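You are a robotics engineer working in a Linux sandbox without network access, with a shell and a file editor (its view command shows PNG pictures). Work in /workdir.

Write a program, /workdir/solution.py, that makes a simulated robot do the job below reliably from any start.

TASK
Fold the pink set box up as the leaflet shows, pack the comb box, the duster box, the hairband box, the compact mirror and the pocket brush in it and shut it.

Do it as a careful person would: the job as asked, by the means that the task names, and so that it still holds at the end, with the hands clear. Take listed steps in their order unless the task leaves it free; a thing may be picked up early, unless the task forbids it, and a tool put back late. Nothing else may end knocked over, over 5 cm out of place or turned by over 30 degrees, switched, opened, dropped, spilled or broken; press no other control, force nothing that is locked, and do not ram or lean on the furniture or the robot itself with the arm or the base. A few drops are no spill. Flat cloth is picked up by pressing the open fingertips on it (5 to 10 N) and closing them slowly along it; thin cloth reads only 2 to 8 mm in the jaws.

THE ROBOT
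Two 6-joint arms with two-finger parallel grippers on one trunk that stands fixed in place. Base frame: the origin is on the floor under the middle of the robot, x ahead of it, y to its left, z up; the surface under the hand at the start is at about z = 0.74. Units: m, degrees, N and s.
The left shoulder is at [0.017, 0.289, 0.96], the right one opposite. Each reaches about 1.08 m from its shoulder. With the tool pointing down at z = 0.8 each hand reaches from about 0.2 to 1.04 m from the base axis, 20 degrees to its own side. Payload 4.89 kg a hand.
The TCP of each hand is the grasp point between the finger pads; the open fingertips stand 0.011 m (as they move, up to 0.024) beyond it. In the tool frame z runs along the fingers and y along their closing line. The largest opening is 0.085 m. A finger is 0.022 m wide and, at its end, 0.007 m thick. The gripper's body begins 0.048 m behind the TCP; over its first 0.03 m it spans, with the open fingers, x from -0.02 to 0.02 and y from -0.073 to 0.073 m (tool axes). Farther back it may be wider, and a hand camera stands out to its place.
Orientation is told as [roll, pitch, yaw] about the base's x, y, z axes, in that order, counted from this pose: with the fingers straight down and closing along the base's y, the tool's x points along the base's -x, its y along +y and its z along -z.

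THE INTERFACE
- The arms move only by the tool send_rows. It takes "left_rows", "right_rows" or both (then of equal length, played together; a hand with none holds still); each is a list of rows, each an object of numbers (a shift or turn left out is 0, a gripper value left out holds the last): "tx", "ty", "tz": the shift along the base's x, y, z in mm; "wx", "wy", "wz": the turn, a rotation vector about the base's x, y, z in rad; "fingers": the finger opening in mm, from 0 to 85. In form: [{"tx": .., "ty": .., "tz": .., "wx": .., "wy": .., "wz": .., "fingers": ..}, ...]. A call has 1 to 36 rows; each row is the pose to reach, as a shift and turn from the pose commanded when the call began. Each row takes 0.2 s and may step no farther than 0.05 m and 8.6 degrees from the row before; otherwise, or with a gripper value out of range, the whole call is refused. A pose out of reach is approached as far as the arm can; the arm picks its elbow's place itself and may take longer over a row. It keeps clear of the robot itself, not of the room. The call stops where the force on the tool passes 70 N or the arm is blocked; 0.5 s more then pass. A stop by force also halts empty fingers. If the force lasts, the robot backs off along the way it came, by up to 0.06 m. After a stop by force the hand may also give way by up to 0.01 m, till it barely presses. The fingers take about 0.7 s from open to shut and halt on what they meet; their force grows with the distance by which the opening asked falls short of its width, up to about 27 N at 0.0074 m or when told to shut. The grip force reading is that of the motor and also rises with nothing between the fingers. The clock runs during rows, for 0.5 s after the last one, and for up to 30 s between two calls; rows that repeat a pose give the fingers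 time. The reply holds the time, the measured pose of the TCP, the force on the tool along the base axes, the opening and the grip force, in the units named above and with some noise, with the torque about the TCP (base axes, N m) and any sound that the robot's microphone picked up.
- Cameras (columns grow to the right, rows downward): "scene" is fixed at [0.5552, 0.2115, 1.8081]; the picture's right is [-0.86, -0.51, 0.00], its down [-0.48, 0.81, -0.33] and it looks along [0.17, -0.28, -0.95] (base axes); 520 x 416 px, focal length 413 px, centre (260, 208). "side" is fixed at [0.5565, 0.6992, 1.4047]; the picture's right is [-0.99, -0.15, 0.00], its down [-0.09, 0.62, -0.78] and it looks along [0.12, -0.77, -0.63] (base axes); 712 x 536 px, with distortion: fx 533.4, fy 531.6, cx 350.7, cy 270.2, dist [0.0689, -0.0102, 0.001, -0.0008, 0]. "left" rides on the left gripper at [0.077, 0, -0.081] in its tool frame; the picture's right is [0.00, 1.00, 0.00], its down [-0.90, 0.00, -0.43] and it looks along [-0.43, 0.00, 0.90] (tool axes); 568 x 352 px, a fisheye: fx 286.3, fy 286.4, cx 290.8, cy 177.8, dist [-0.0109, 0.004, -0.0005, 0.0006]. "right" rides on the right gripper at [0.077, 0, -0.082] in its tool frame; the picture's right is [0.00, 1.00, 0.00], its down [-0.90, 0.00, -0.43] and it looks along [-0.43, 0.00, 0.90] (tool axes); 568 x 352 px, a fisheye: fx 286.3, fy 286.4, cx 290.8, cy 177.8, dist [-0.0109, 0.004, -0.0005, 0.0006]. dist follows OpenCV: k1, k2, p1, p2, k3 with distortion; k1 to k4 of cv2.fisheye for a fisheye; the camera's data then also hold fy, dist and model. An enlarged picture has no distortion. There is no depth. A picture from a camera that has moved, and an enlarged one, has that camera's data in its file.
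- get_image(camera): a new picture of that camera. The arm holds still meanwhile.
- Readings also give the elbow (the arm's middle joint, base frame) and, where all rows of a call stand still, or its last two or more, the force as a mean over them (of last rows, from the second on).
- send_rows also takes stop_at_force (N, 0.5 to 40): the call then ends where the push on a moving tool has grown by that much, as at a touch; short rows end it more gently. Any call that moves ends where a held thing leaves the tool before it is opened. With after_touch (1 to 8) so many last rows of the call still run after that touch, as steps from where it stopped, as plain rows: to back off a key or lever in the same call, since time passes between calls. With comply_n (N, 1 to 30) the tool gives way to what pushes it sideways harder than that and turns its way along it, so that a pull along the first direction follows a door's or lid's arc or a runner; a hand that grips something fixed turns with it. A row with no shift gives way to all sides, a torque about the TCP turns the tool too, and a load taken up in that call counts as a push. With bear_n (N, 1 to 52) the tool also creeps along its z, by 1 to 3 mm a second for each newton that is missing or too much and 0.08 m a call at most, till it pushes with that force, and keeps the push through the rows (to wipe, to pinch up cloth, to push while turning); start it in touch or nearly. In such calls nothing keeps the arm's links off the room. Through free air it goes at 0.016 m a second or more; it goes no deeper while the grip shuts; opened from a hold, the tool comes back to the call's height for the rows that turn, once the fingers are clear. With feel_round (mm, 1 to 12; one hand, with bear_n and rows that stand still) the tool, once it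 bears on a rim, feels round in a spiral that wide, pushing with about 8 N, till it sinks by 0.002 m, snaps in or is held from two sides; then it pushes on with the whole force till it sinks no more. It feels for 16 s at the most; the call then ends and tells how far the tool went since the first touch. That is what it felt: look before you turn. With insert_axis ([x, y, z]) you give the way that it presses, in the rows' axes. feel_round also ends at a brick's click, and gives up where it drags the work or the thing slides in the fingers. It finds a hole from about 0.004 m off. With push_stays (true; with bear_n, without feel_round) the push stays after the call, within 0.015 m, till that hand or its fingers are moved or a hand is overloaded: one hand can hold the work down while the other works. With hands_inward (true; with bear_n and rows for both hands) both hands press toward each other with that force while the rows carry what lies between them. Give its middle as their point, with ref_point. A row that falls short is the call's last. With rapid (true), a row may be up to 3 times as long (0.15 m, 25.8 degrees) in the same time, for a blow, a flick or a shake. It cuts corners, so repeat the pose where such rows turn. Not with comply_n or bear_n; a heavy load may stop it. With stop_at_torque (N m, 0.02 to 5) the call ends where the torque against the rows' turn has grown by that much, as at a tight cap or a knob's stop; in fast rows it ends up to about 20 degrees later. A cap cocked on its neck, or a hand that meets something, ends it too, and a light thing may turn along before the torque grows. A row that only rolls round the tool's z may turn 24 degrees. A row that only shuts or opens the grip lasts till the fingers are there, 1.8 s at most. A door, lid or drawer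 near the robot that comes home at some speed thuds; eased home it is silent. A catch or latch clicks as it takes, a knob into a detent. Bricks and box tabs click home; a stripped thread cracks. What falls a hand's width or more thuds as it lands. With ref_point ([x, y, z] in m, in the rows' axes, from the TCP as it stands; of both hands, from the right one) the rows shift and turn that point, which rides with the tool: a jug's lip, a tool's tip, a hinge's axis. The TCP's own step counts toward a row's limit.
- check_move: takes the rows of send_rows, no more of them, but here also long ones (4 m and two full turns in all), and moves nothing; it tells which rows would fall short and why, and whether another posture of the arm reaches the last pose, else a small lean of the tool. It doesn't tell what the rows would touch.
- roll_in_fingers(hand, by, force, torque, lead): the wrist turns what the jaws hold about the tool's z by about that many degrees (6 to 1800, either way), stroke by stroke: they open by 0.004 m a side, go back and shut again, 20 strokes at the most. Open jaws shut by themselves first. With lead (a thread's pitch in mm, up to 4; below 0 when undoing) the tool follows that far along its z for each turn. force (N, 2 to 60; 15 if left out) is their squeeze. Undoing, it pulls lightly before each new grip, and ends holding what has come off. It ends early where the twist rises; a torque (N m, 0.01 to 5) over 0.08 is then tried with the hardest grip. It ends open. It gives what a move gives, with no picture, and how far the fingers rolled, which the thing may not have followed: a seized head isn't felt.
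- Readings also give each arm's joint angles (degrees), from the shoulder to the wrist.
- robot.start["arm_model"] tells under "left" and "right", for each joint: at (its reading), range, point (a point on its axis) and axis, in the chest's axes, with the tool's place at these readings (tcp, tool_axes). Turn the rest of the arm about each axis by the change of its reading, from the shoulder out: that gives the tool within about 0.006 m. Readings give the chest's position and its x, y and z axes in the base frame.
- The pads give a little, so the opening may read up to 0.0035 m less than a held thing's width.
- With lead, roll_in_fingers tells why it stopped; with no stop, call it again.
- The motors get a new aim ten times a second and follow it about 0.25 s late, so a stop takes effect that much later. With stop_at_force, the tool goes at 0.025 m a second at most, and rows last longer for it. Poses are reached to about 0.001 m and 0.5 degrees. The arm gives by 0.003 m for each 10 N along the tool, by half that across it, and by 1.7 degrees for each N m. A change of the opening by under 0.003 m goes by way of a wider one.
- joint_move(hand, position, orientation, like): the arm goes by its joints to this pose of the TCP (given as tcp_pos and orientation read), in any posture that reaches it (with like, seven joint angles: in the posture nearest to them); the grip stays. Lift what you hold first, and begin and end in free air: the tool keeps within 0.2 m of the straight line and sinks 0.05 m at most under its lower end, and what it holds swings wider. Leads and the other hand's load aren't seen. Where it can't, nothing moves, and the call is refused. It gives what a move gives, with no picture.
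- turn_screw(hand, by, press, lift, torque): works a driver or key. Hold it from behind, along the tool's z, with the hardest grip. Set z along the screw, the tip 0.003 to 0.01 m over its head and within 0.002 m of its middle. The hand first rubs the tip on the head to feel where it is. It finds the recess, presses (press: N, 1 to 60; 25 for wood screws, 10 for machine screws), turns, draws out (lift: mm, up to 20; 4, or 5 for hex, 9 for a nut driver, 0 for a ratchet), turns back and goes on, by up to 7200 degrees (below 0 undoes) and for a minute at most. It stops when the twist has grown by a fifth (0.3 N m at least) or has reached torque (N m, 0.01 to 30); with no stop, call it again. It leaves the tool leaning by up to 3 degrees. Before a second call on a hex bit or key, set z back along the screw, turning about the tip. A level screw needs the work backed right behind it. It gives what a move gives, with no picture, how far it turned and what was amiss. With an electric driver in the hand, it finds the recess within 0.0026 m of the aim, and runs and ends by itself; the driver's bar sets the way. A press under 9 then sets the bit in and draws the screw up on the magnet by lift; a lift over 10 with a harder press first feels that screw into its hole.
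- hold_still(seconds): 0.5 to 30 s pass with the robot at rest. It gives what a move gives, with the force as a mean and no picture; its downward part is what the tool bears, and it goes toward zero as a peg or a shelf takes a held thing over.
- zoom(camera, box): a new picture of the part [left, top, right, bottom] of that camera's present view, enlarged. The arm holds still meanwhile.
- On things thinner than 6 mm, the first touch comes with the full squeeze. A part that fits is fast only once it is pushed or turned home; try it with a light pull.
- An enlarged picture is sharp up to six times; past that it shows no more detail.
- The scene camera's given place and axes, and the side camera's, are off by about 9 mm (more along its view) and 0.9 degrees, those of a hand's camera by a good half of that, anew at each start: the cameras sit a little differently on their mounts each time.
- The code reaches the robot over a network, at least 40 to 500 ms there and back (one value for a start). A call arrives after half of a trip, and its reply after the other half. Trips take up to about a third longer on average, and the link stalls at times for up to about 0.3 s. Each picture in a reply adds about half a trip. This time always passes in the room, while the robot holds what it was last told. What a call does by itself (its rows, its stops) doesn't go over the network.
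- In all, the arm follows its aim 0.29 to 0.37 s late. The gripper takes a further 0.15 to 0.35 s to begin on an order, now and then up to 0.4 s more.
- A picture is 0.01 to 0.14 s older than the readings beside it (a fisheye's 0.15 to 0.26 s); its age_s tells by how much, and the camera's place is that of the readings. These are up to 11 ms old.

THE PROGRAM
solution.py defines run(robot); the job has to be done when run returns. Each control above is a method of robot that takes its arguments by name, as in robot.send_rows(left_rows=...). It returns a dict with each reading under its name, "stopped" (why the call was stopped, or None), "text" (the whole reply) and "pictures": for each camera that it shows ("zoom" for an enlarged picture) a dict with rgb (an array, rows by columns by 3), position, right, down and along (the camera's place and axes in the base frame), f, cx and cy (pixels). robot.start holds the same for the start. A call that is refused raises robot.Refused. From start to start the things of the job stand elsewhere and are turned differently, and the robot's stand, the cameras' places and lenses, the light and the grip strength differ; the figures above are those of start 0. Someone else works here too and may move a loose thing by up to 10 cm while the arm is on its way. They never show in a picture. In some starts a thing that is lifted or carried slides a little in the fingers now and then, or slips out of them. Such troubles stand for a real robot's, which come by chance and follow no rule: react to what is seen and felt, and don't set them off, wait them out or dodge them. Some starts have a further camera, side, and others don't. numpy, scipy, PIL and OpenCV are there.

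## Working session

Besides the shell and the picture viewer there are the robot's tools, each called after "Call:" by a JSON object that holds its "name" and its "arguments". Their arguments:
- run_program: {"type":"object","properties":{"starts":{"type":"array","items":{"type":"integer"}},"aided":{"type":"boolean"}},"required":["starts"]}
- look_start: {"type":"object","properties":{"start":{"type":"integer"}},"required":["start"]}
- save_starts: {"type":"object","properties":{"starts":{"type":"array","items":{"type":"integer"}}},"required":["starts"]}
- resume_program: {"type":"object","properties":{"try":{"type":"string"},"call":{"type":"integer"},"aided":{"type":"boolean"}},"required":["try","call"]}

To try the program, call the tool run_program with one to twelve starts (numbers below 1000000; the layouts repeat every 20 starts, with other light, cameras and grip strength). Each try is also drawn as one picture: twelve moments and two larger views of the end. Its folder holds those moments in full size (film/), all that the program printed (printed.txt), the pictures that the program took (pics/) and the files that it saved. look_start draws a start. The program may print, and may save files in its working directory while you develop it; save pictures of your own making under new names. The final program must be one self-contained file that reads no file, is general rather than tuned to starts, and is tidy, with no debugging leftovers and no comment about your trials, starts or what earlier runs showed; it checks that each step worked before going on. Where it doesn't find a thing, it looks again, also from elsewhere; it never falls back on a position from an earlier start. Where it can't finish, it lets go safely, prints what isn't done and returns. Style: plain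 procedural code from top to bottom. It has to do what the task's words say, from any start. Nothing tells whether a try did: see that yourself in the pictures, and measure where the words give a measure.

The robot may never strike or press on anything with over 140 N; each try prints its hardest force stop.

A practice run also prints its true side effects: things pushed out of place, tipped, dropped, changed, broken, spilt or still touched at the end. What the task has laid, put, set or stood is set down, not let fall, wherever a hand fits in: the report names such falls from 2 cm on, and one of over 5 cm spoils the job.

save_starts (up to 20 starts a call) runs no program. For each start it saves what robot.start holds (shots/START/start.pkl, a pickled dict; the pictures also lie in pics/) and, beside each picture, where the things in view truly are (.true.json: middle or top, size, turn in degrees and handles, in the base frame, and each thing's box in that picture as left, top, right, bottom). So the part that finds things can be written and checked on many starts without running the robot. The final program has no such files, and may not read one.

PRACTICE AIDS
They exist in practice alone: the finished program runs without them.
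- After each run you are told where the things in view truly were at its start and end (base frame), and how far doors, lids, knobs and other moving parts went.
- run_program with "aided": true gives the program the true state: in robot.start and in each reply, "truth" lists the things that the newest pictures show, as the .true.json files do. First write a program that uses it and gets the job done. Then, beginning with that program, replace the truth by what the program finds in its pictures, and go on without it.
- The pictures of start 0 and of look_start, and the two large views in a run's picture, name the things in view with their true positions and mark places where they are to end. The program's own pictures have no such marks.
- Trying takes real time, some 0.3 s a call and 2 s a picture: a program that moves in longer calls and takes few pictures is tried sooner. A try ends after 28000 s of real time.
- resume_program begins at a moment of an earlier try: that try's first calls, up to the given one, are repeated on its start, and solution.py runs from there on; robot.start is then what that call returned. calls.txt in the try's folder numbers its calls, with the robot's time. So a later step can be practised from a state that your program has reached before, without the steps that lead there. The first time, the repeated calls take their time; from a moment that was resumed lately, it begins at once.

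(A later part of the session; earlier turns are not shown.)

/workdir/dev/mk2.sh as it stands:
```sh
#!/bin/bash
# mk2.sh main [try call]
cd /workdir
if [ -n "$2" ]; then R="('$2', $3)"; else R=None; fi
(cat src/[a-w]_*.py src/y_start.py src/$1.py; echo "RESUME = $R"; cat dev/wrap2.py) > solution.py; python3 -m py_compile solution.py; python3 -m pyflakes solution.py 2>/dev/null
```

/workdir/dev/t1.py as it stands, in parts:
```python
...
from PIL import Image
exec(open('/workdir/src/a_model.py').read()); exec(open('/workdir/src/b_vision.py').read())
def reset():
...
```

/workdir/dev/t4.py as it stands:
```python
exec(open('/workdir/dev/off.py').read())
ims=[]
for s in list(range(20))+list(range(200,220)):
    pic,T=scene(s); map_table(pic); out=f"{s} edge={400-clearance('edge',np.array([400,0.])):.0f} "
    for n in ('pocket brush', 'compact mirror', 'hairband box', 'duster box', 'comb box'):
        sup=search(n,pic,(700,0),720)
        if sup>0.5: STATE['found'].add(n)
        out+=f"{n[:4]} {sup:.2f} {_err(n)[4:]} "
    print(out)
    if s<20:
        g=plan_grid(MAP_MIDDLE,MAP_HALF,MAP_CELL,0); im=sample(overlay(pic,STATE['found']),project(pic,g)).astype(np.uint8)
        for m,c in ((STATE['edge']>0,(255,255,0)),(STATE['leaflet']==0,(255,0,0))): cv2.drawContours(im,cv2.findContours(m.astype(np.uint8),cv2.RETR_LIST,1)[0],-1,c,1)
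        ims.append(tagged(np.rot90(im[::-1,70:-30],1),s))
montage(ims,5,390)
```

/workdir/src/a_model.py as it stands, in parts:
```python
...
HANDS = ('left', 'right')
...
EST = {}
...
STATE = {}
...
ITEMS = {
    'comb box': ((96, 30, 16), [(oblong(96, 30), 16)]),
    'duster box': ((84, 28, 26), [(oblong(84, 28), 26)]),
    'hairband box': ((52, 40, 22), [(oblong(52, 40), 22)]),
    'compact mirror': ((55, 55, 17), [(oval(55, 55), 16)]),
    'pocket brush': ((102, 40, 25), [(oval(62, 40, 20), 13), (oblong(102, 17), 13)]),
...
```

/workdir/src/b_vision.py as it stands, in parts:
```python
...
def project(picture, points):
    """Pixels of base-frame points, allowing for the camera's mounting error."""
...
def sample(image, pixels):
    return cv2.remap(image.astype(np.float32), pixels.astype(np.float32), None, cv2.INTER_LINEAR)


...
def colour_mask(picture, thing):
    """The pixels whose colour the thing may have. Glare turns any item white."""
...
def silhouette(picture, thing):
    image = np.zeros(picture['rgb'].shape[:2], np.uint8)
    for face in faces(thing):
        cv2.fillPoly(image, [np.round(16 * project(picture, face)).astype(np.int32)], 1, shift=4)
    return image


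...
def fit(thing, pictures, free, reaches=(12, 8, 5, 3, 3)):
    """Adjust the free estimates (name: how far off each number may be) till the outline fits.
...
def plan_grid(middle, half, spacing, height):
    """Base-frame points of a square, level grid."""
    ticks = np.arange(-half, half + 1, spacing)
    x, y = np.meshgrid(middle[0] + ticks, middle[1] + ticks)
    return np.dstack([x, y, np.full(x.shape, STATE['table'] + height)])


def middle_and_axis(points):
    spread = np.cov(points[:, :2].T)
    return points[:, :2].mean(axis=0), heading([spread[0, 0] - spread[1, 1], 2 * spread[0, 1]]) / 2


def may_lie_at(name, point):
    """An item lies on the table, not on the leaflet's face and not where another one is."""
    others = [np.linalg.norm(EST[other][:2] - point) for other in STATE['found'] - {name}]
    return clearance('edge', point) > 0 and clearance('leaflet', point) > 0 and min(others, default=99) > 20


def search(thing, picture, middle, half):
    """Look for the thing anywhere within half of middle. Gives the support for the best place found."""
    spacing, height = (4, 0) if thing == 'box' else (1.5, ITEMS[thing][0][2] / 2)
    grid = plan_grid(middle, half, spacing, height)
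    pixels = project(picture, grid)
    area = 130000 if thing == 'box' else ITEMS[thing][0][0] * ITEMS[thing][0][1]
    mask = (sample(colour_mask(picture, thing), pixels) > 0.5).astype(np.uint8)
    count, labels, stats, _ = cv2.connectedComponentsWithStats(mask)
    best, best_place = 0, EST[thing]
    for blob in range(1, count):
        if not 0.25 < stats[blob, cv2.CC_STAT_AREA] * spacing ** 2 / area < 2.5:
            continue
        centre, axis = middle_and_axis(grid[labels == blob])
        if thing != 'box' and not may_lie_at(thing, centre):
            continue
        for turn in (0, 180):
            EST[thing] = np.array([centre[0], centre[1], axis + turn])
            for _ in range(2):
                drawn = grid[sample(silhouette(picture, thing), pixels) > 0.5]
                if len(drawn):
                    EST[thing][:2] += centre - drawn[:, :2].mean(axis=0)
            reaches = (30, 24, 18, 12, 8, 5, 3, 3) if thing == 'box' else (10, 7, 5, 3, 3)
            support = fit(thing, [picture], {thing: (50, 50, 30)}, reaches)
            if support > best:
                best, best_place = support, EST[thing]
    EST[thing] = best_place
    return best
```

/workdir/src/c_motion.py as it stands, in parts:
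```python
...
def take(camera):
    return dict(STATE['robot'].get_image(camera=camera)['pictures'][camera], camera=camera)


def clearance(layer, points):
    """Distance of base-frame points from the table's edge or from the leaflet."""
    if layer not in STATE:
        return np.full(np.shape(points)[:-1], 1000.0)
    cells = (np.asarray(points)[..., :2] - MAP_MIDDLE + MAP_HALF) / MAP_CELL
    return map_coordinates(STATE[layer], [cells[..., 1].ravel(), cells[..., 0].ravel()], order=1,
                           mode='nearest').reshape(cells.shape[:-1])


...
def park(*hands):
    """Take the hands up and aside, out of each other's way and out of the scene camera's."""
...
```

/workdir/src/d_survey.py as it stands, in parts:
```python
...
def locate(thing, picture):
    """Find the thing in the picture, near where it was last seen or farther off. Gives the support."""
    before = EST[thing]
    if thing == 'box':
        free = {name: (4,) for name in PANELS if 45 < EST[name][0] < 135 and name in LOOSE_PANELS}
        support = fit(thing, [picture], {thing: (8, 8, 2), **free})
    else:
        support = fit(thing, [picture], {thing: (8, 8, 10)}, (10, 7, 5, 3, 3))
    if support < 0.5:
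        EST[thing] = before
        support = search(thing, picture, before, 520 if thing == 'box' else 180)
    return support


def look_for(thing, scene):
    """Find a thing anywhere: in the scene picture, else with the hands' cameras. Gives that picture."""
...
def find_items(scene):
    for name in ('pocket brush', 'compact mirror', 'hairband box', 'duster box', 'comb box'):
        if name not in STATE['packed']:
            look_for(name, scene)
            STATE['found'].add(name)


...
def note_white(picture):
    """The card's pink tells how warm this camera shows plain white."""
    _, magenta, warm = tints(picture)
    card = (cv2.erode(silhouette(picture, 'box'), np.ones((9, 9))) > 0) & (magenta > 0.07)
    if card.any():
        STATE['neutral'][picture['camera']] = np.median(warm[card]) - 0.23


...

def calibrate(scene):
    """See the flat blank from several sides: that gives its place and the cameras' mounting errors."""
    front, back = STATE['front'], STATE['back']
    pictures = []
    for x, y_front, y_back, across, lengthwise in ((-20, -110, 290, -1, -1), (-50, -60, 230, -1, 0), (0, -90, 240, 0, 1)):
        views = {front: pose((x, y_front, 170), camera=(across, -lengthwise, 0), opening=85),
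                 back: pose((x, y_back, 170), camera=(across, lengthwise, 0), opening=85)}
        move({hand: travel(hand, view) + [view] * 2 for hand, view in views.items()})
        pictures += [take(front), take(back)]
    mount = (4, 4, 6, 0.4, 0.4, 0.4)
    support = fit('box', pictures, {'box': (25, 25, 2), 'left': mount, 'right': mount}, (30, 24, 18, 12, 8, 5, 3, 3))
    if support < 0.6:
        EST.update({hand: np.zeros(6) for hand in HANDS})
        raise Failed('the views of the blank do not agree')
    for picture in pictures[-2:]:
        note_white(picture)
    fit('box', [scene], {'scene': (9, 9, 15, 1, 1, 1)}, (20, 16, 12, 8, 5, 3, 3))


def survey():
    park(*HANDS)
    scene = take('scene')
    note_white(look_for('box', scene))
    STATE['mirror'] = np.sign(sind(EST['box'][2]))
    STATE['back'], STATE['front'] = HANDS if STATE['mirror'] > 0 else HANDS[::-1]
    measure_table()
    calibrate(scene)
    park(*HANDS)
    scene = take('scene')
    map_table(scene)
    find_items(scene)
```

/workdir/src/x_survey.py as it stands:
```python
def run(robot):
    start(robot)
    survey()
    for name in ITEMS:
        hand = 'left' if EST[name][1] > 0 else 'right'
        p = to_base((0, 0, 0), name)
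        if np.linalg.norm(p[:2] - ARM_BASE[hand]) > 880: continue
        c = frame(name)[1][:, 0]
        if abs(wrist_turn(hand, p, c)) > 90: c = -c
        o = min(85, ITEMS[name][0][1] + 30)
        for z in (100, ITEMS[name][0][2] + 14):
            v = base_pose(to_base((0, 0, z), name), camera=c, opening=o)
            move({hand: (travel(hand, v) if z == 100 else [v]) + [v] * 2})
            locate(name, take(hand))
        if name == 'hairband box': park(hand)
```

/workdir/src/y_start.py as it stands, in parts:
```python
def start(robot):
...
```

View /workdir/dev/a.png

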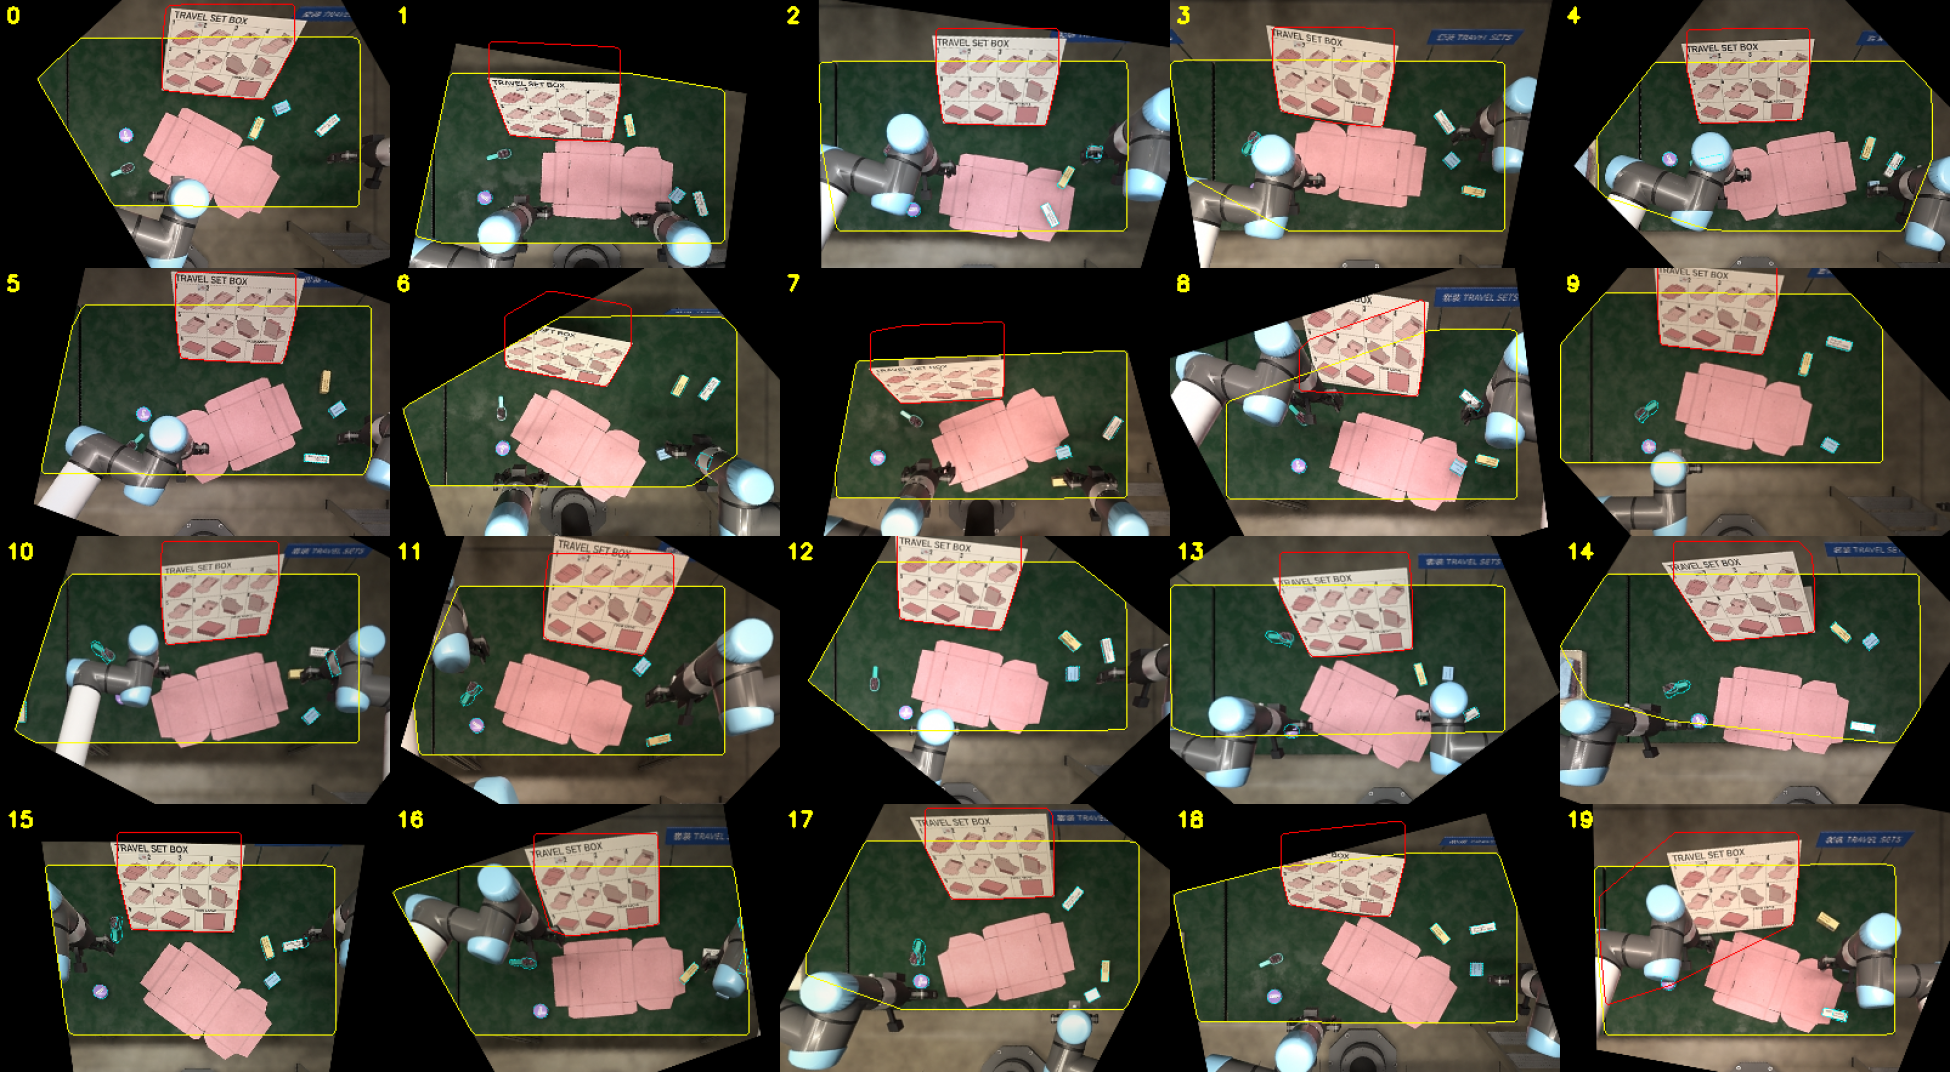

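```bash
cd /workdir; python3 - <<'E'
s=open('src/b_vision.py').read()
old=s[s.index("def search(thing"):]
new='''def overlap(picture, name):
    """How well an item's expected outline covers the patch of its colour there, from 0 to 1."""
    drawn, labels = silhouette(picture, name) > 0, label(colour_mask(picture, name))[0]
    patch = labels == np.bincount(labels[drawn], minlength=2)[1:].argmax() + 1
    return (drawn & patch).sum() / max(1, (drawn | patch).sum())


def search(thing, picture, middle, half):
    """Look for the thing anywhere within half of middle. Gives the support for the best place found."""
    if thing == 'box':
        spacing, height, area, reaches = 4, 0, 110000, (30, 24, 18, 12, 8, 5, 3, 3)
    else:
        length, breadth, tall = ITEMS[thing][0]
        spacing, height, area, reaches = 1.5, tall / 2, length * breadth, (10, 7, 5, 3, 3)
    grid = plan_grid(middle, half, spacing, height)
    pixels = project(picture, grid)
    labels = label(sample(colour_mask(picture, thing), pixels) > 0.5)[0]
    sizes = np.bincount(labels.ravel()) * spacing ** 2 / area
    best, best_place = 0, EST[thing]
    for blob in np.flatnonzero((sizes[1:] > 0.15) & (sizes[1:] < 2.5)) + 1:
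        centre, axis = middle_and_axis(grid[labels == blob])
        if thing != 'box' and not may_lie_at(thing, centre):
            continue
        around = plan_grid(centre, 100 * spacing, 2 * spacing, height)
        for angle in (axis, axis + 180, best_place[2]):
            EST[thing] = np.array([centre[0], centre[1], angle])
            for _ in range(2):
                drawn = around[sample(silhouette(picture, thing), project(picture, around)) > 0.5]
                if len(drawn):
                    EST[thing][:2] += centre - drawn[:, :2].mean(axis=0)
            support = fit(thing, [picture], {thing: (50, 50, 30)}, reaches)
            if thing != 'box':
                support = overlap(picture, thing)
            if support > best:
                best, best_place = support, EST[thing]
    EST[thing] = best_place
    return best

'''
open('src/b_vision.py','w').write(s.replace(old,new))
s=open('src/c_motion.py').read()
s=s.replace("def clearance(",'''def take_scene():
    """The scene camera's whole view at double size, put together from four enlarged quarters."""
    rows, columns = STATE['robot'].start['pictures']['scene']['rgb'].shape[:2]
    tiles = [[STATE['robot'].zoom(camera='scene', box=[left, top, left + columns // 2, top + rows // 2])
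              ['pictures']['zoom'] for left in (0, columns // 2)] for top in (0, rows // 2)]
    return dict(tiles[0][0], camera='scene', rgb=np.vstack([np.hstack([tile['rgb'] for tile in row]) for row in tiles]))


def clearance(''')
open('src/c_motion.py','w').write(s)
s=open('src/d_survey.py').read()
s=s.replace("""        support = fit(thing, [picture], {thing: (8, 8, 10)}, (10, 7, 5, 3, 3))
    if support < 0.5:""","""        fit(thing, [picture], {thing: (8, 8, 10)}, (10, 7, 5, 3, 3))
        support = overlap(picture, thing)
    if support < (0.5 if thing == 'box' else 0.8):""")
s=s.replace("for name in ('pocket brush', 'compact mirror', 'hairband box', 'duster box', 'comb box'):","for name in ITEMS:")
s=s.replace("def calibrate(scene):","def calibrate():").replace("    fit('box', [scene], {'scene': (9, 9, 15, 1, 1, 1)}, (20, 16, 12, 8, 5, 3, 3))\n","")
s=s.replace("""    scene = take('scene')
    note_white(look_for('box', scene))""","""    note_white(look_for('box', take('scene')))""")
s=s.replace("""    calibrate(scene)
    park(*HANDS)
    scene = take('scene')
""","""    calibrate()
    park(*HANDS)
    scene = take_scene()
    fit('box', [scene], {'scene': (9, 9, 15, 1, 1, 1)}, (36, 28, 20, 12, 8, 5, 3, 3))
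""")
open('src/d_survey.py','w').write(s)
E
dev/mk2.sh x_survey; python3 dev/t4.py | head -8
```

```text
0 edge=500 pock 0.00 (-649.0,-297.0,66.0) comp 0.95 (0.5,0.5,-0.0) hair 0.88 (2.3,1.3,1.3) dust 0.88 (223.3,-188.2,-23.4) comb 0.33 (-627.7,195.9,-4.8) 
1 edge=345 pock 0.36 (-39.7,-15.5,-21.2) comp 0.94 (-1.1,1.6,-0.0) hair 0.80 (1.2,-3.4,0.4) dust 0.90 (-0.4,-0.5,-0.1) comb 0.82 (-1.2,-2.1,0.3) 
2 edge=395 pock 0.00 (-747.0,-332.0,41.0) comp 0.65 (-2.7,-0.0,-0.0) hair 0.45 (-159.3,266.9,-30.3) dust 0.90 (1.9,-0.7,1.3) comb 0.85 (0.3,-1.7,0.6) 
3 edge=395 pock 0.43 (2.3,6.8,-11.3) comp 0.00 (-568.0,-442.0,0.0) hair 0.91 (0.3,-0.4,-3.4) dust 0.90 (-1.0,-0.7,0.3) comb 0.95 (-0.5,-0.2,0.7) 
4 edge=395 pock 0.00 (-637.0,-248.0,-12.0) comp 0.95 (0.1,-1.0,-0.0) hair 0.48 (141.6,-14.6,-39.0) dust 0.88 (0.2,-2.1,-0.3) comb 0.86 (1.5,-1.4,0.7) 
5 edge=500 pock 0.39 (2.0,-11.9,19.2) comp 0.94 (0.5,0.3,-0.0) hair 0.94 (-0.2,0.1,1.1) dust 0.88 (-0.3,-1.4,0.7) comb 0.92 (0.1,0.1,-0.4) 
6 edge=450 pock 0.00 (-775.0,-342.0,-2.0) comp 0.97 (1.4,0.2,-0.0) hair 0.57 (-4.6,10.2,-62.9) dust 0.74 (0.1,-4.7,-0.5) comb 0.78 (0.6,-3.5,0.2) 
7 edge=395 pock 0.00 (-735.0,-258.0,-56.0) comp 0.93 (0.1,1.7,-0.0) hair 0.81 (1.0,-4.2,-1.6) dust 0.72 (295.9,-51.3,51.5) comb 0.57 (-819.9,-139.5,-51.7) 
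```

Call:
{"name": "run_program", "arguments": {"starts": [0,1,2,3,5,7,8,9,13,14,17,19], "aided": true}}

```text
start 0: the program ran to its end; ended at 88 s after 46 calls; force stops 0; side effects: none; picture: runs/034_start0/film.png
truly, at the start (base frame, m): pink set box middle [0.71, -0.004, 0.741], turned 152.0 degrees; comb box middle [0.833, -0.538, 0.748], turned 132.0 degrees; pink set box inside top [0.709, -0.006, 0.742], turned 152.0 degrees; duster box middle [0.82, -0.245, 0.753], turned 156.0 degrees; hairband box middle [0.901, -0.348, 0.751], turned -68.0 degrees; compact mirror middle [0.793, 0.283, 0.748], turned 17.0 degrees; pocket brush middle [0.649, 0.297, 0.752], turned -66.0 degrees; pink set box lid flap middle [0.559, -0.288, 0.741], turned to 0.0 degrees (shut 90.0, open 0.0); pink set box left lid wing middle [0.715, -0.258, 0.741], turned to 0.0 degrees (shut 90.0, open 0.0); pink set box right side middle [0.593, 0.058, 0.741], turned to 0.0 degrees (shut 90.0, open 0.0); pink set box right front ear middle [0.646, 0.156, 0.741], turned to -0.0 degrees (shut 90.0, open 0.0); pink set box right back ear middle [0.542, -0.04, 0.741], turned to 0.0 degrees (shut 90.0, open 0.0); pink set box lid middle [0.608, -0.197, 0.741], turned to 0.0 degrees (shut 90.0, open 0.0); pink set box front wall middle [0.762, 0.093, 0.741], turned to -0.0 degrees (shut 90.0, open 0.0); pink set box wall top middle [0.775, 0.118, 0.741], turned to -0.0 degrees (shut 90.0, open 0.0); pink set box left back ear middle [0.775, -0.163, 0.741], turned to 0.0 degrees (shut 90.0, open 0.0)
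truly, at the end (base frame, m): pink set box middle [0.71, -0.004, 0.741], turned 152.0 degrees; comb box middle [0.833, -0.538, 0.748], turned 132.0 degrees; pink set box inside top [0.709, -0.006, 0.742], turned 152.0 degrees; duster box middle [0.82, -0.245, 0.753], turned 156.0 degrees; hairband box middle [0.901, -0.348, 0.751], turned -68.0 degrees; compact mirror middle [0.793, 0.283, 0.748], turned 17.0 degrees; pocket brush middle [0.649, 0.297, 0.752], turned -66.0 degrees; pink set box right front ear middle [0.646, 0.156, 0.741], turned to 0.0 degrees (shut 90.0, open 0.0); pink set box inner wall middle [0.789, 0.143, 0.741], turned to -0.0 degrees (shut 90.0, open 0.0); pink set box wall top middle [0.775, 0.118, 0.741], turned to -0.0 degrees (shut 90.0, open 0.0); pink set box front wall middle [0.762, 0.093, 0.741], turned to 0.0 degrees (shut 90.0, open 0.0); pink set box right side middle [0.593, 0.058, 0.741], turned to 0.0 degrees (shut 90.0, open 0.0); pink set box left front ear middle [0.879, 0.032, 0.741], turned to 0.0 degrees (shut 90.0, open 0.0); pink set box right back ear middle [0.542, -0.04, 0.741], turned to 0.1 degrees (shut 90.0, open 0.0); pink set box back wall middle [0.658, -0.102, 0.741], turned to 0.0 degrees (shut 90.0, open 0.0); pink set box left side middle [0.827, -0.067, 0.741], turned to 0.0 degrees (shut 90.0, open 0.0)
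truly, parts that move: pink set box lid flap turns from 90 (shut) to 0 (open) degrees: 0 at the start, 0 to 0 on the way, 0 at the end; pink set box left lid wing turns from 90 (shut) to 0 (open) degrees: 0 at the start, 0 to 0 on the way, -0 at the end; pink set box right side turns from 90 (shut) to 0 (open) degrees: 0 at the start, 0 to 0 on the way, 0 at the end; pink set box right front ear turns from 90 (shut) to 0 (open) degrees: -0 at the start, -0 to -0 on the way, 0 at the end; pink set box right back ear turns from 90 (shut) to 0 (open) degrees: 0 at the start, 0 to 0.1 on the way, 0.1 at the end; pink set box lid turns from 90 (shut) to 0 (open) degrees: 0 at the start, 0 to 0 on the way, -0 at the end; pink set box front wall turns from 90 (shut) to 0 (open) degrees: -0 at the start, -0 to -0 on the way, 0 at the end; pink set box wall top turns from 90 (shut) to 0 (open) degrees: -0 at the start, -0 to -0 on the way, -0 at the end

start 1: the program ran to its end; ended at 81 s after 46 calls; force stops 0; side effects: none; picture: runs/034_start1/film.png
truly, at the start (base frame, m): pink set box middle [0.612, -0.014, 0.741], turned 177.0 degrees; comb box middle [0.514, -0.47, 0.748], turned -163.0 degrees; pink set box inside top [0.612, -0.016, 0.742], turned 177.0 degrees; duster box middle [0.833, -0.181, 0.753], turned 12.0 degrees; hairband box middle [0.549, -0.372, 0.752], turned 141.0 degrees; compact mirror middle [0.539, 0.407, 0.748], turned 50.0 degrees; pocket brush middle [0.712, 0.349, 0.752], turned -75.0 degrees; pink set box right front ear middle [0.486, 0.104, 0.741], turned to -0.0 degrees (shut 90.0, open 0.0); pink set box inner wall middle [0.621, 0.152, 0.741], turned to -0.0 degrees (shut 90.0, open 0.0); pink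 set box wall top middle [0.62, 0.125, 0.741], turned to -0.0 degrees (shut 90.0, open 0.0); pink set box front wall middle [0.618, 0.096, 0.741], turned to -0.0 degrees (shut 90.0, open 0.0); pink set box right lid wing middle [0.476, -0.228, 0.741], turned to 0.0 degrees (shut 90.0, open 0.0); pink set box lid middle [0.599, -0.232, 0.741], turned to -0.0 degrees (shut 90.0, open 0.0); pink set box right back ear middle [0.474, -0.117, 0.741], turned to 0.0 degrees (shut 90.0, open 0.0); pink set box back wall middle [0.605, -0.125, 0.741], turned to -0.0 degrees (shut 90.0, open 0.0); pink set box right side middle [0.48, -0.007, 0.741], turned to 0.0 degrees (shut 90.0, open 0.0)
truly, at the end (base frame, m): pink set box middle [0.612, -0.014, 0.741], turned 177.0 degrees; comb box middle [0.514, -0.47, 0.748], turned -163.0 degrees; pink set box inside top [0.612, -0.016, 0.742], turned 177.0 degrees; duster box middle [0.833, -0.181, 0.753], turned 12.0 degrees; hairband box middle [0.549, -0.372, 0.752], turned 141.0 degrees; compact mirror middle [0.539, 0.407, 0.748], turned 50.0 degrees; pocket brush middle [0.712, 0.349, 0.752], turned -75.0 degrees; pink set box inner wall middle [0.621, 0.152, 0.741], turned to -0.0 degrees (shut 90.0, open 0.0); pink set box wall top middle [0.62, 0.125, 0.741], turned to -0.0 degrees (shut 90.0, open 0.0); pink set box left front ear middle [0.75, 0.09, 0.741], turned to 0.0 degrees (shut 90.0, open 0.0); pink set box front wall middle [0.618, 0.096, 0.741], turned to 0.0 degrees (shut 90.0, open 0.0); leaflet middle [0.88, 0.094, 0.873], turned -93.0 degrees; pink set box right front ear middle [0.486, 0.104, 0.741], turned to 0.0 degrees (shut 90.0, open 0.0); pink set box left side middle [0.744, -0.022, 0.741], turned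 to 0.0 degrees (shut 90.0, open 0.0); pink set box right side middle [0.48, -0.007, 0.741], turned to 0.0 degrees (shut 90.0, open 0.0)
truly, parts that move: pink set box right front ear turns from 90 (shut) to 0 (open) degrees: -0 at the start, -0 to -0 on the way, 0 at the end; pink set box inner wall turns from 90 (shut) to 0 (open) degrees: -0 at the start, -0 to -0 on the way, -0 at the end; pink set box wall top turns from 90 (shut) to 0 (open) degrees: -0 at the start, -0 to -0 on the way, -0 at the end; pink set box front wall turns from 90 (shut) to 0 (open) degrees: -0 at the start, -0 to -0 on the way, 0 at the end; pink set box right lid wing turns from 90 (shut) to 0 (open) degrees: 0 at the start, 0 to 0 on the way, 0 at the end; pink set box lid turns from 90 (shut) to 0 (open) degrees: -0 at the start, -0 to -0 on the way, -0 at the end; pink set box right back ear turns from 90 (shut) to 0 (open) degrees: 0 at the start, 0 to 0.1 on the way, 0.1 at the end; pink set box back wall turns from 90 (shut) to 0 (open) degrees: -0 at the start, -0 to -0 on the way, 0 at the end

start 2: the program ran to its end; ended at 68 s after 43 calls; force stops 0; side effects: none; picture: runs/034_start2/film.png
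truly, at the start (base frame, m): pink set box middle [0.545, -0.058, 0.741], turned 171.0 degrees; comb box middle [0.464, -0.305, 0.75], turned 27.0 degrees; pink set box inside top [0.544, -0.059, 0.742], turned 171.0 degrees; duster box middle [0.616, -0.368, 0.755], turned 150.0 degrees; hairband box middle [0.711, -0.495, 0.751], turned 52.0 degrees; compact mirror middle [0.488, 0.253, 0.748], turned 101.0 degrees; pocket brush middle [0.747, 0.332, 0.752], turned 139.0 degrees; pink set box inner wall middle [0.571, 0.107, 0.741], turned to 0.0 degrees (shut 90.0, open 0.0); pink set box wall top middle [0.566, 0.08, 0.741], turned to 0.0 degrees (shut 90.0, open 0.0); pink set box front wall middle [0.562, 0.052, 0.741], turned to -0.0 degrees (shut 90.0, open 0.0); pink set box right front ear middle [0.432, 0.073, 0.741], turned to -0.0 degrees (shut 90.0, open 0.0); pink set box left front ear middle [0.692, 0.032, 0.741], turned to 0.0 degrees (shut 90.0, open 0.0); pink set box lid flap middle [0.494, -0.374, 0.741], turned to 0.0 degrees (shut 90.0, open 0.0); pink set box left lid wing middle [0.632, -0.296, 0.741], turned to -0.0 degrees (shut 90.0, open 0.0); pink set box lid middle [0.511, -0.273, 0.741], turned to -0.0 degrees (shut 90.0, open 0.0); pink set box right side middle [0.414, -0.037, 0.741], turned to -0.0 degrees (shut 90.0, open 0.0)
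truly, at the end (base frame, m): pink set box middle [0.545, -0.058, 0.741], turned 171.0 degrees; comb box middle [0.464, -0.305, 0.75], turned 27.0 degrees; pink set box inside top [0.544, -0.059, 0.742], turned 171.0 degrees; duster box middle [0.616, -0.368, 0.755], turned 150.0 degrees; hairband box middle [0.711, -0.495, 0.751], turned 52.0 degrees; compact mirror middle [0.488, 0.253, 0.748], turned 101.0 degrees; pocket brush middle [0.747, 0.332, 0.752], turned 139.0 degrees; pink set box inner wall middle [0.571, 0.107, 0.741], turned to -0.0 degrees (shut 90.0, open 0.0); pink set box left front ear middle [0.692, 0.032, 0.741], turned to 0.0 degrees (shut 90.0, open 0.0); pink set box wall top middle [0.566, 0.08, 0.741], turned to -0.0 degrees (shut 90.0, open 0.0); pink set box front wall middle [0.562, 0.052, 0.741], turned to 0.0 degrees (shut 90.0, open 0.0); pink set box right front ear middle [0.432, 0.073, 0.741], turned to 0.0 degrees (shut 90.0, open 0.0); pink set box lid flap middle [0.494, -0.374, 0.741], turned to 0.0 degrees (shut 90.0, open 0.0); pink set box left side middle [0.675, -0.078, 0.741], turned to 0.1 degrees (shut 90.0, open 0.0); leaflet middle [0.934, -0.081, 0.873], turned -91.0 degrees
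truly, parts that move: pink set box inner wall turns from 90 (shut) to 0 (open) degrees: 0 at the start, 0 to 0 on the way, -0 at the end; pink set box wall top turns from 90 (shut) to 0 (open) degrees: 0 at the start, 0 to 0 on the way, -0 at the end; pink set box front wall turns from 90 (shut) to 0 (open) degrees: -0 at the start, -0 to -0 on the way, 0 at the end; pink set box right front ear turns from 90 (shut) to 0 (open) degrees: -0 at the start, -0 to -0 on the way, 0 at the end; pink set box left front ear turns from 90 (shut) to 0 (open) degrees: 0 at the start, 0 to 0 on the way, 0 at the end; pink set box lid flap turns from 90 (shut) to 0 (open) degrees: 0 at the start, 0 to 0 on the way, 0 at the end; pink set box left lid wing turns from 90 (shut) to 0 (open) degrees: -0 at the start, -0 to -0 on the way, -0 at the end; pink set box lid turns from 90 (shut) to 0 (open) degrees: -0 at the start, -0 to -0 on the way, -0 at the end

start 3: the program ran to its end; ended at 87 s after 43 calls; force stops 0; side effects: none; picture: runs/034_start3/film.png
truly, at the start (base frame, m): pink set box middle [0.669, -0.048, 0.741], turned -8.0 degrees; comb box middle [0.845, -0.324, 0.748], turned 35.0 degrees; pink set box inside top [0.669, -0.047, 0.742], turned -8.0 degrees; duster box middle [0.56, -0.439, 0.753], turned 77.0 degrees; hairband box middle [0.687, -0.352, 0.751], turned 45.0 degrees; compact mirror middle [0.568, 0.442, 0.748], turned 123.0 degrees; pocket brush middle [0.76, 0.465, 0.752], turned -30.0 degrees; pink set box inner wall middle [0.646, -0.214, 0.741], turned to -0.0 degrees (shut 90.0, open 0.0); pink set box wall top middle [0.65, -0.186, 0.741], turned to -0.0 degrees (shut 90.0, open 0.0); pink set box front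 wall middle [0.654, -0.158, 0.741], turned to -0.0 degrees (shut 90.0, open 0.0); pink set box right front ear middle [0.784, -0.176, 0.741], turned to -0.0 degrees (shut 90.0, open 0.0); pink set box left lid wing middle [0.577, 0.188, 0.741], turned to 0.0 degrees (shut 90.0, open 0.0); pink set box left front ear middle [0.523, -0.141, 0.741], turned to -0.0 degrees (shut 90.0, open 0.0); pink set box left back ear middle [0.553, 0.079, 0.741], turned to 0.0 degrees (shut 90.0, open 0.0); pink set box right side middle [0.8, -0.066, 0.741], turned to 0.0 degrees (shut 90.0, open 0.0); pink set box lid middle [0.698, 0.167, 0.741], turned to 0.0 degrees (shut 90.0, open 0.0)
truly, at the end (base frame, m): pink set box middle [0.669, -0.048, 0.741], turned -8.0 degrees; comb box middle [0.845, -0.324, 0.748], turned 35.0 degrees; pink set box inside top [0.669, -0.047, 0.742], turned -8.0 degrees; duster box middle [0.56, -0.439, 0.753], turned 77.0 degrees; hairband box middle [0.687, -0.352, 0.751], turned 45.0 degrees; compact mirror middle [0.568, 0.442, 0.748], turned 123.0 degrees; pocket brush middle [0.76, 0.465, 0.752], turned -30.0 degrees; pink set box lid flap middle [0.712, 0.27, 0.741], turned to 0.0 degrees (shut 90.0, open 0.0); pink set box lid middle [0.698, 0.167, 0.741], turned to -0.0 degrees (shut 90.0, open 0.0); pink set box right lid wing middle [0.821, 0.155, 0.741], turned to 0.0 degrees (shut 90.0, open 0.0); pink set box left lid wing middle [0.577, 0.188, 0.741], turned to 0.0 degrees (shut 90.0, open 0.0); leaflet middle [0.954, 0.123, 0.873], turned -99.0 degrees; pink set box back wall middle [0.684, 0.061, 0.741], turned to 0.0 degrees (shut 90.0, open 0.0); pink set box right back ear middle [0.814, 0.043, 0.741], turned to 0.0 degrees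 (shut 90.0, open 0.0); pink set box left back ear middle [0.553, 0.079, 0.741], turned to 0.0 degrees (shut 90.0, open 0.0)
truly, parts that move: pink set box inner wall turns from 90 (shut) to 0 (open) degrees: -0 at the start, -0 to -0 on the way, -0 at the end; pink set box wall top turns from 90 (shut) to 0 (open) degrees: -0 at the start, -0 to -0 on the way, -0 at the end; pink set box front wall turns from 90 (shut) to 0 (open) degrees: -0 at the start, -0 to -0 on the way, 0 at the end; pink set box right front ear turns from 90 (shut) to 0 (open) degrees: -0 at the start, -0 to -0 on the way, 0 at the end; pink set box left lid wing turns from 90 (shut) to 0 (open) degrees: 0 at the start, 0 to 0 on the way, 0 at the end; pink set box left front ear turns from 90 (shut) to 0 (open) degrees: -0 at the start, -0 to -0 on the way, 0 at the end; pink set box left back ear turns from 90 (shut) to 0 (open) degrees: 0 at the start, 0 to 0 on the way, 0 at the end; pink set box right side turns from 90 (shut) to 0 (open) degrees: 0 at the start, 0 to 0 on the way, 0 at the end

start 5: the program ran to its end; ended at 89 s after 49 calls; force stops 0; side effects: none; picture: runs/034_start5/film.png
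truly, at the start (base frame, m): pink set box middle [0.707, -0.225, 0.741], turned 23.0 degrees; comb box middle [0.566, -0.499, 0.748], turned 85.0 degrees; pink set box inside top [0.707, -0.224, 0.742], turned 23.0 degrees; duster box middle [0.877, -0.53, 0.753], turned -7.0 degrees; hairband box middle [0.766, -0.58, 0.751], turned -56.0 degrees; compact mirror middle [0.747, 0.208, 0.748], turned 167.0 degrees; pocket brush middle [0.628, 0.245, 0.752], turned 135.0 degrees; pink set box lid middle [0.621, -0.025, 0.741], turned to 0.0 degrees (shut 90.0, open 0.0); pink set box lid flap middle [0.58, 0.069, 0.741], turned to 0.0 degrees (shut 90.0, open 0.0); pink set box left lid wing middle [0.507, -0.07, 0.741], turned to 0.0 degrees (shut 90.0, open 0.0); pink set box left front ear middle [0.63, -0.38, 0.741], turned to -0.0 degrees (shut 90.0, open 0.0); pink set box back wall middle [0.663, -0.123, 0.741], turned to -0.0 degrees (shut 90.0, open 0.0); pink set box right lid wing middle [0.733, 0.027, 0.741], turned to 0.0 degrees (shut 90.0, open 0.0); pink set box left back ear middle [0.543, -0.176, 0.741], turned to 0.0 degrees (shut 90.0, open 0.0); pink set box inner wall middle [0.773, -0.378, 0.741], turned to -0.0 degrees (shut 90.0, open 0.0); pink set box wall top middle [0.762, -0.353, 0.741], turned to -0.0 degrees (shut 90.0, open 0.0)
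truly, at the end (base frame, m): pink set box middle [0.707, -0.225, 0.741], turned 23.0 degrees; comb box middle [0.566, -0.499, 0.748], turned 85.0 degrees; pink set box inside top [0.707, -0.224, 0.742], turned 23.0 degrees; duster box middle [0.877, -0.53, 0.753], turned -7.0 degrees; hairband box middle [0.766, -0.58, 0.751], turned -56.0 degrees; compact mirror middle [0.747, 0.208, 0.748], turned 167.0 degrees; pocket brush middle [0.628, 0.245, 0.752], turned 135.0 degrees; pink set box lid flap middle [0.58, 0.069, 0.741], turned to 0.0 degrees (shut 90.0, open 0.0); pink set box right lid wing middle [0.733, 0.027, 0.741], turned to -0.0 degrees (shut 90.0, open 0.0); pink set box lid middle [0.621, -0.025, 0.741], turned to -0.0 degrees (shut 90.0, open 0.0); pink set box left lid wing middle [0.507, -0.07, 0.741], turned to 0.0 degrees (shut 90.0, open 0.0); pink set box right back ear middle [0.785, -0.072, 0.741], turned to 0.0 degrees (shut 90.0, open 0.0); pink set box back wall middle [0.663, -0.123, 0.741], turned to 0.0 degrees (shut 90.0, open 0.0); pink set box left back ear middle [0.543, -0.176, 0.741], turned to 0.0 degrees (shut 90.0, open 0.0)
truly, parts that move: pink set box lid turns from 90 (shut) to 0 (open) degrees: 0 at the start, 0 to 0 on the way, -0 at the end; pink set box lid flap turns from 90 (shut) to 0 (open) degrees: 0 at the start, 0 to 0 on the way, 0 at the end; pink set box left lid wing turns from 90 (shut) to 0 (open) degrees: 0 at the start, 0 to 0 on the way, 0 at the end; pink set box left front ear turns from 90 (shut) to 0 (open) degrees: -0 at the start, -0 to -0 on the way, 0 at the end; pink set box back wall turns from 90 (shut) to 0 (open) degrees: -0 at the start, -0 to -0 on the way, 0 at the end; pink set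 box right lid wing turns from 90 (shut) to 0 (open) degrees: 0 at the start, 0 to 0 on the way, -0 at the end; pink set box left back ear turns from 90 (shut) to 0 (open) degrees: 0 at the start, 0 to 0 on the way, 0 at the end; pink set box inner wall turns from 90 (shut) to 0 (open) degrees: -0 at the start, -0 to -0 on the way, -0 at the end

start 7: the program ran to its end; ended at 96 s after 46 calls; force stops 0; side effects: none; picture: runs/034_start7/film.png
truly, at the start (base frame, m): pink set box middle [0.619, -0.036, 0.741], turned -159.0 degrees; comb box middle [0.695, -0.559, 0.748], turned -33.0 degrees; pink set box inside top [0.62, -0.038, 0.742], turned -159.0 degrees; duster box middle [0.482, -0.358, 0.753], turned 95.0 degrees; hairband box middle [0.6, -0.359, 0.752], turned 107.0 degrees; compact mirror middle [0.573, 0.395, 0.748], turned -120.0 degrees; pocket brush middle [0.735, 0.258, 0.752], turned -124.0 degrees; pink set box right lid wing middle [0.585, -0.287, 0.741], turned to -0.0 degrees (shut 90.0, open 0.0); pink set box lid flap middle [0.736, -0.335, 0.741], turned to 0.0 degrees (shut 90.0, open 0.0); pink set box lid middle [0.698, -0.239, 0.741], turned to -0.0 degrees (shut 90.0, open 0.0); pink set box left front ear middle [0.702, 0.115, 0.741], turned to -0.0 degrees (shut 90.0, open 0.0); pink set box wall top middle [0.569, 0.093, 0.741], turned to -0.0 degrees (shut 90.0, open 0.0); pink set box front wall middle [0.579, 0.067, 0.741], turned to -0.0 degrees (shut 90.0, open 0.0); pink set box inner wall middle [0.559, 0.119, 0.741], turned to -0.0 degrees (shut 90.0, open 0.0); pink set box right back ear middle [0.537, -0.187, 0.741], turned to 0.0 degrees (shut 90.0, open 0.0); pink set box left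 side middle [0.742, 0.012, 0.741], turned to -0.0 degrees (shut 90.0, open 0.0)
truly, at the end (base frame, m): pink set box middle [0.619, -0.036, 0.741], turned -159.0 degrees; comb box middle [0.695, -0.559, 0.748], turned -33.0 degrees; pink set box inside top [0.62, -0.038, 0.742], turned -159.0 degrees; duster box middle [0.482, -0.358, 0.753], turned 95.0 degrees; hairband box middle [0.6, -0.359, 0.752], turned 107.0 degrees; compact mirror middle [0.573, 0.395, 0.748], turned -120.0 degrees; pocket brush middle [0.735, 0.258, 0.752], turned -124.0 degrees; pink set box left front ear middle [0.702, 0.115, 0.741], turned to 0.0 degrees (shut 90.0, open 0.0); pink set box inner wall middle [0.559, 0.119, 0.741], turned to -0.0 degrees (shut 90.0, open 0.0); leaflet middle [0.905, 0.1, 0.873], turned -86.0 degrees; pink set box wall top middle [0.569, 0.093, 0.741], turned to -0.0 degrees (shut 90.0, open 0.0); pink set box front wall middle [0.579, 0.067, 0.741], turned to 0.0 degrees (shut 90.0, open 0.0); pink set box left side middle [0.742, 0.012, 0.741], turned to 0.0 degrees (shut 90.0, open 0.0); pink set box left back ear middle [0.782, -0.091, 0.741], turned to 0.0 degrees (shut 90.0, open 0.0); pink set box right front ear middle [0.456, 0.02, 0.741], turned to 0.0 degrees (shut 90.0, open 0.0); pink set box back wall middle [0.66, -0.14, 0.741], turned to 0.0 degrees (shut 90.0, open 0.0)
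truly, parts that move: pink set box right lid wing turns from 90 (shut) to 0 (open) degrees: -0 at the start, -0 to -0 on the way, -0 at the end; pink set box lid flap turns from 90 (shut) to 0 (open) degrees: 0 at the start, 0 to 0 on the way, 0 at the end; pink set box lid turns from 90 (shut) to 0 (open) degrees: -0 at the start, -0 to -0 on the way, -0 at the end; pink set box left front ear turns from 90 (shut) to 0 (open) degrees: -0 at the start, -0 to -0 on the way, 0 at the end; pink set box wall top turns from 90 (shut) to 0 (open) degrees: -0 at the start, -0 to -0 on the way, -0 at the end; pink set box front wall turns from 90 (shut) to 0 (open) degrees: -0 at the start, -0 to -0 on the way, 0 at the end; pink set box inner wall turns from 90 (shut) to 0 (open) degrees: -0 at the start, -0 to -0 on the way, -0 at the end; pink set box right back ear turns from 90 (shut) to 0 (open) degrees: 0 at the start, 0 to 0 on the way, 0 at the end

start 8: the program ran to its end; ended at 105 s after 52 calls; force stops 0; side effects: none; picture: runs/034_start8/film.png
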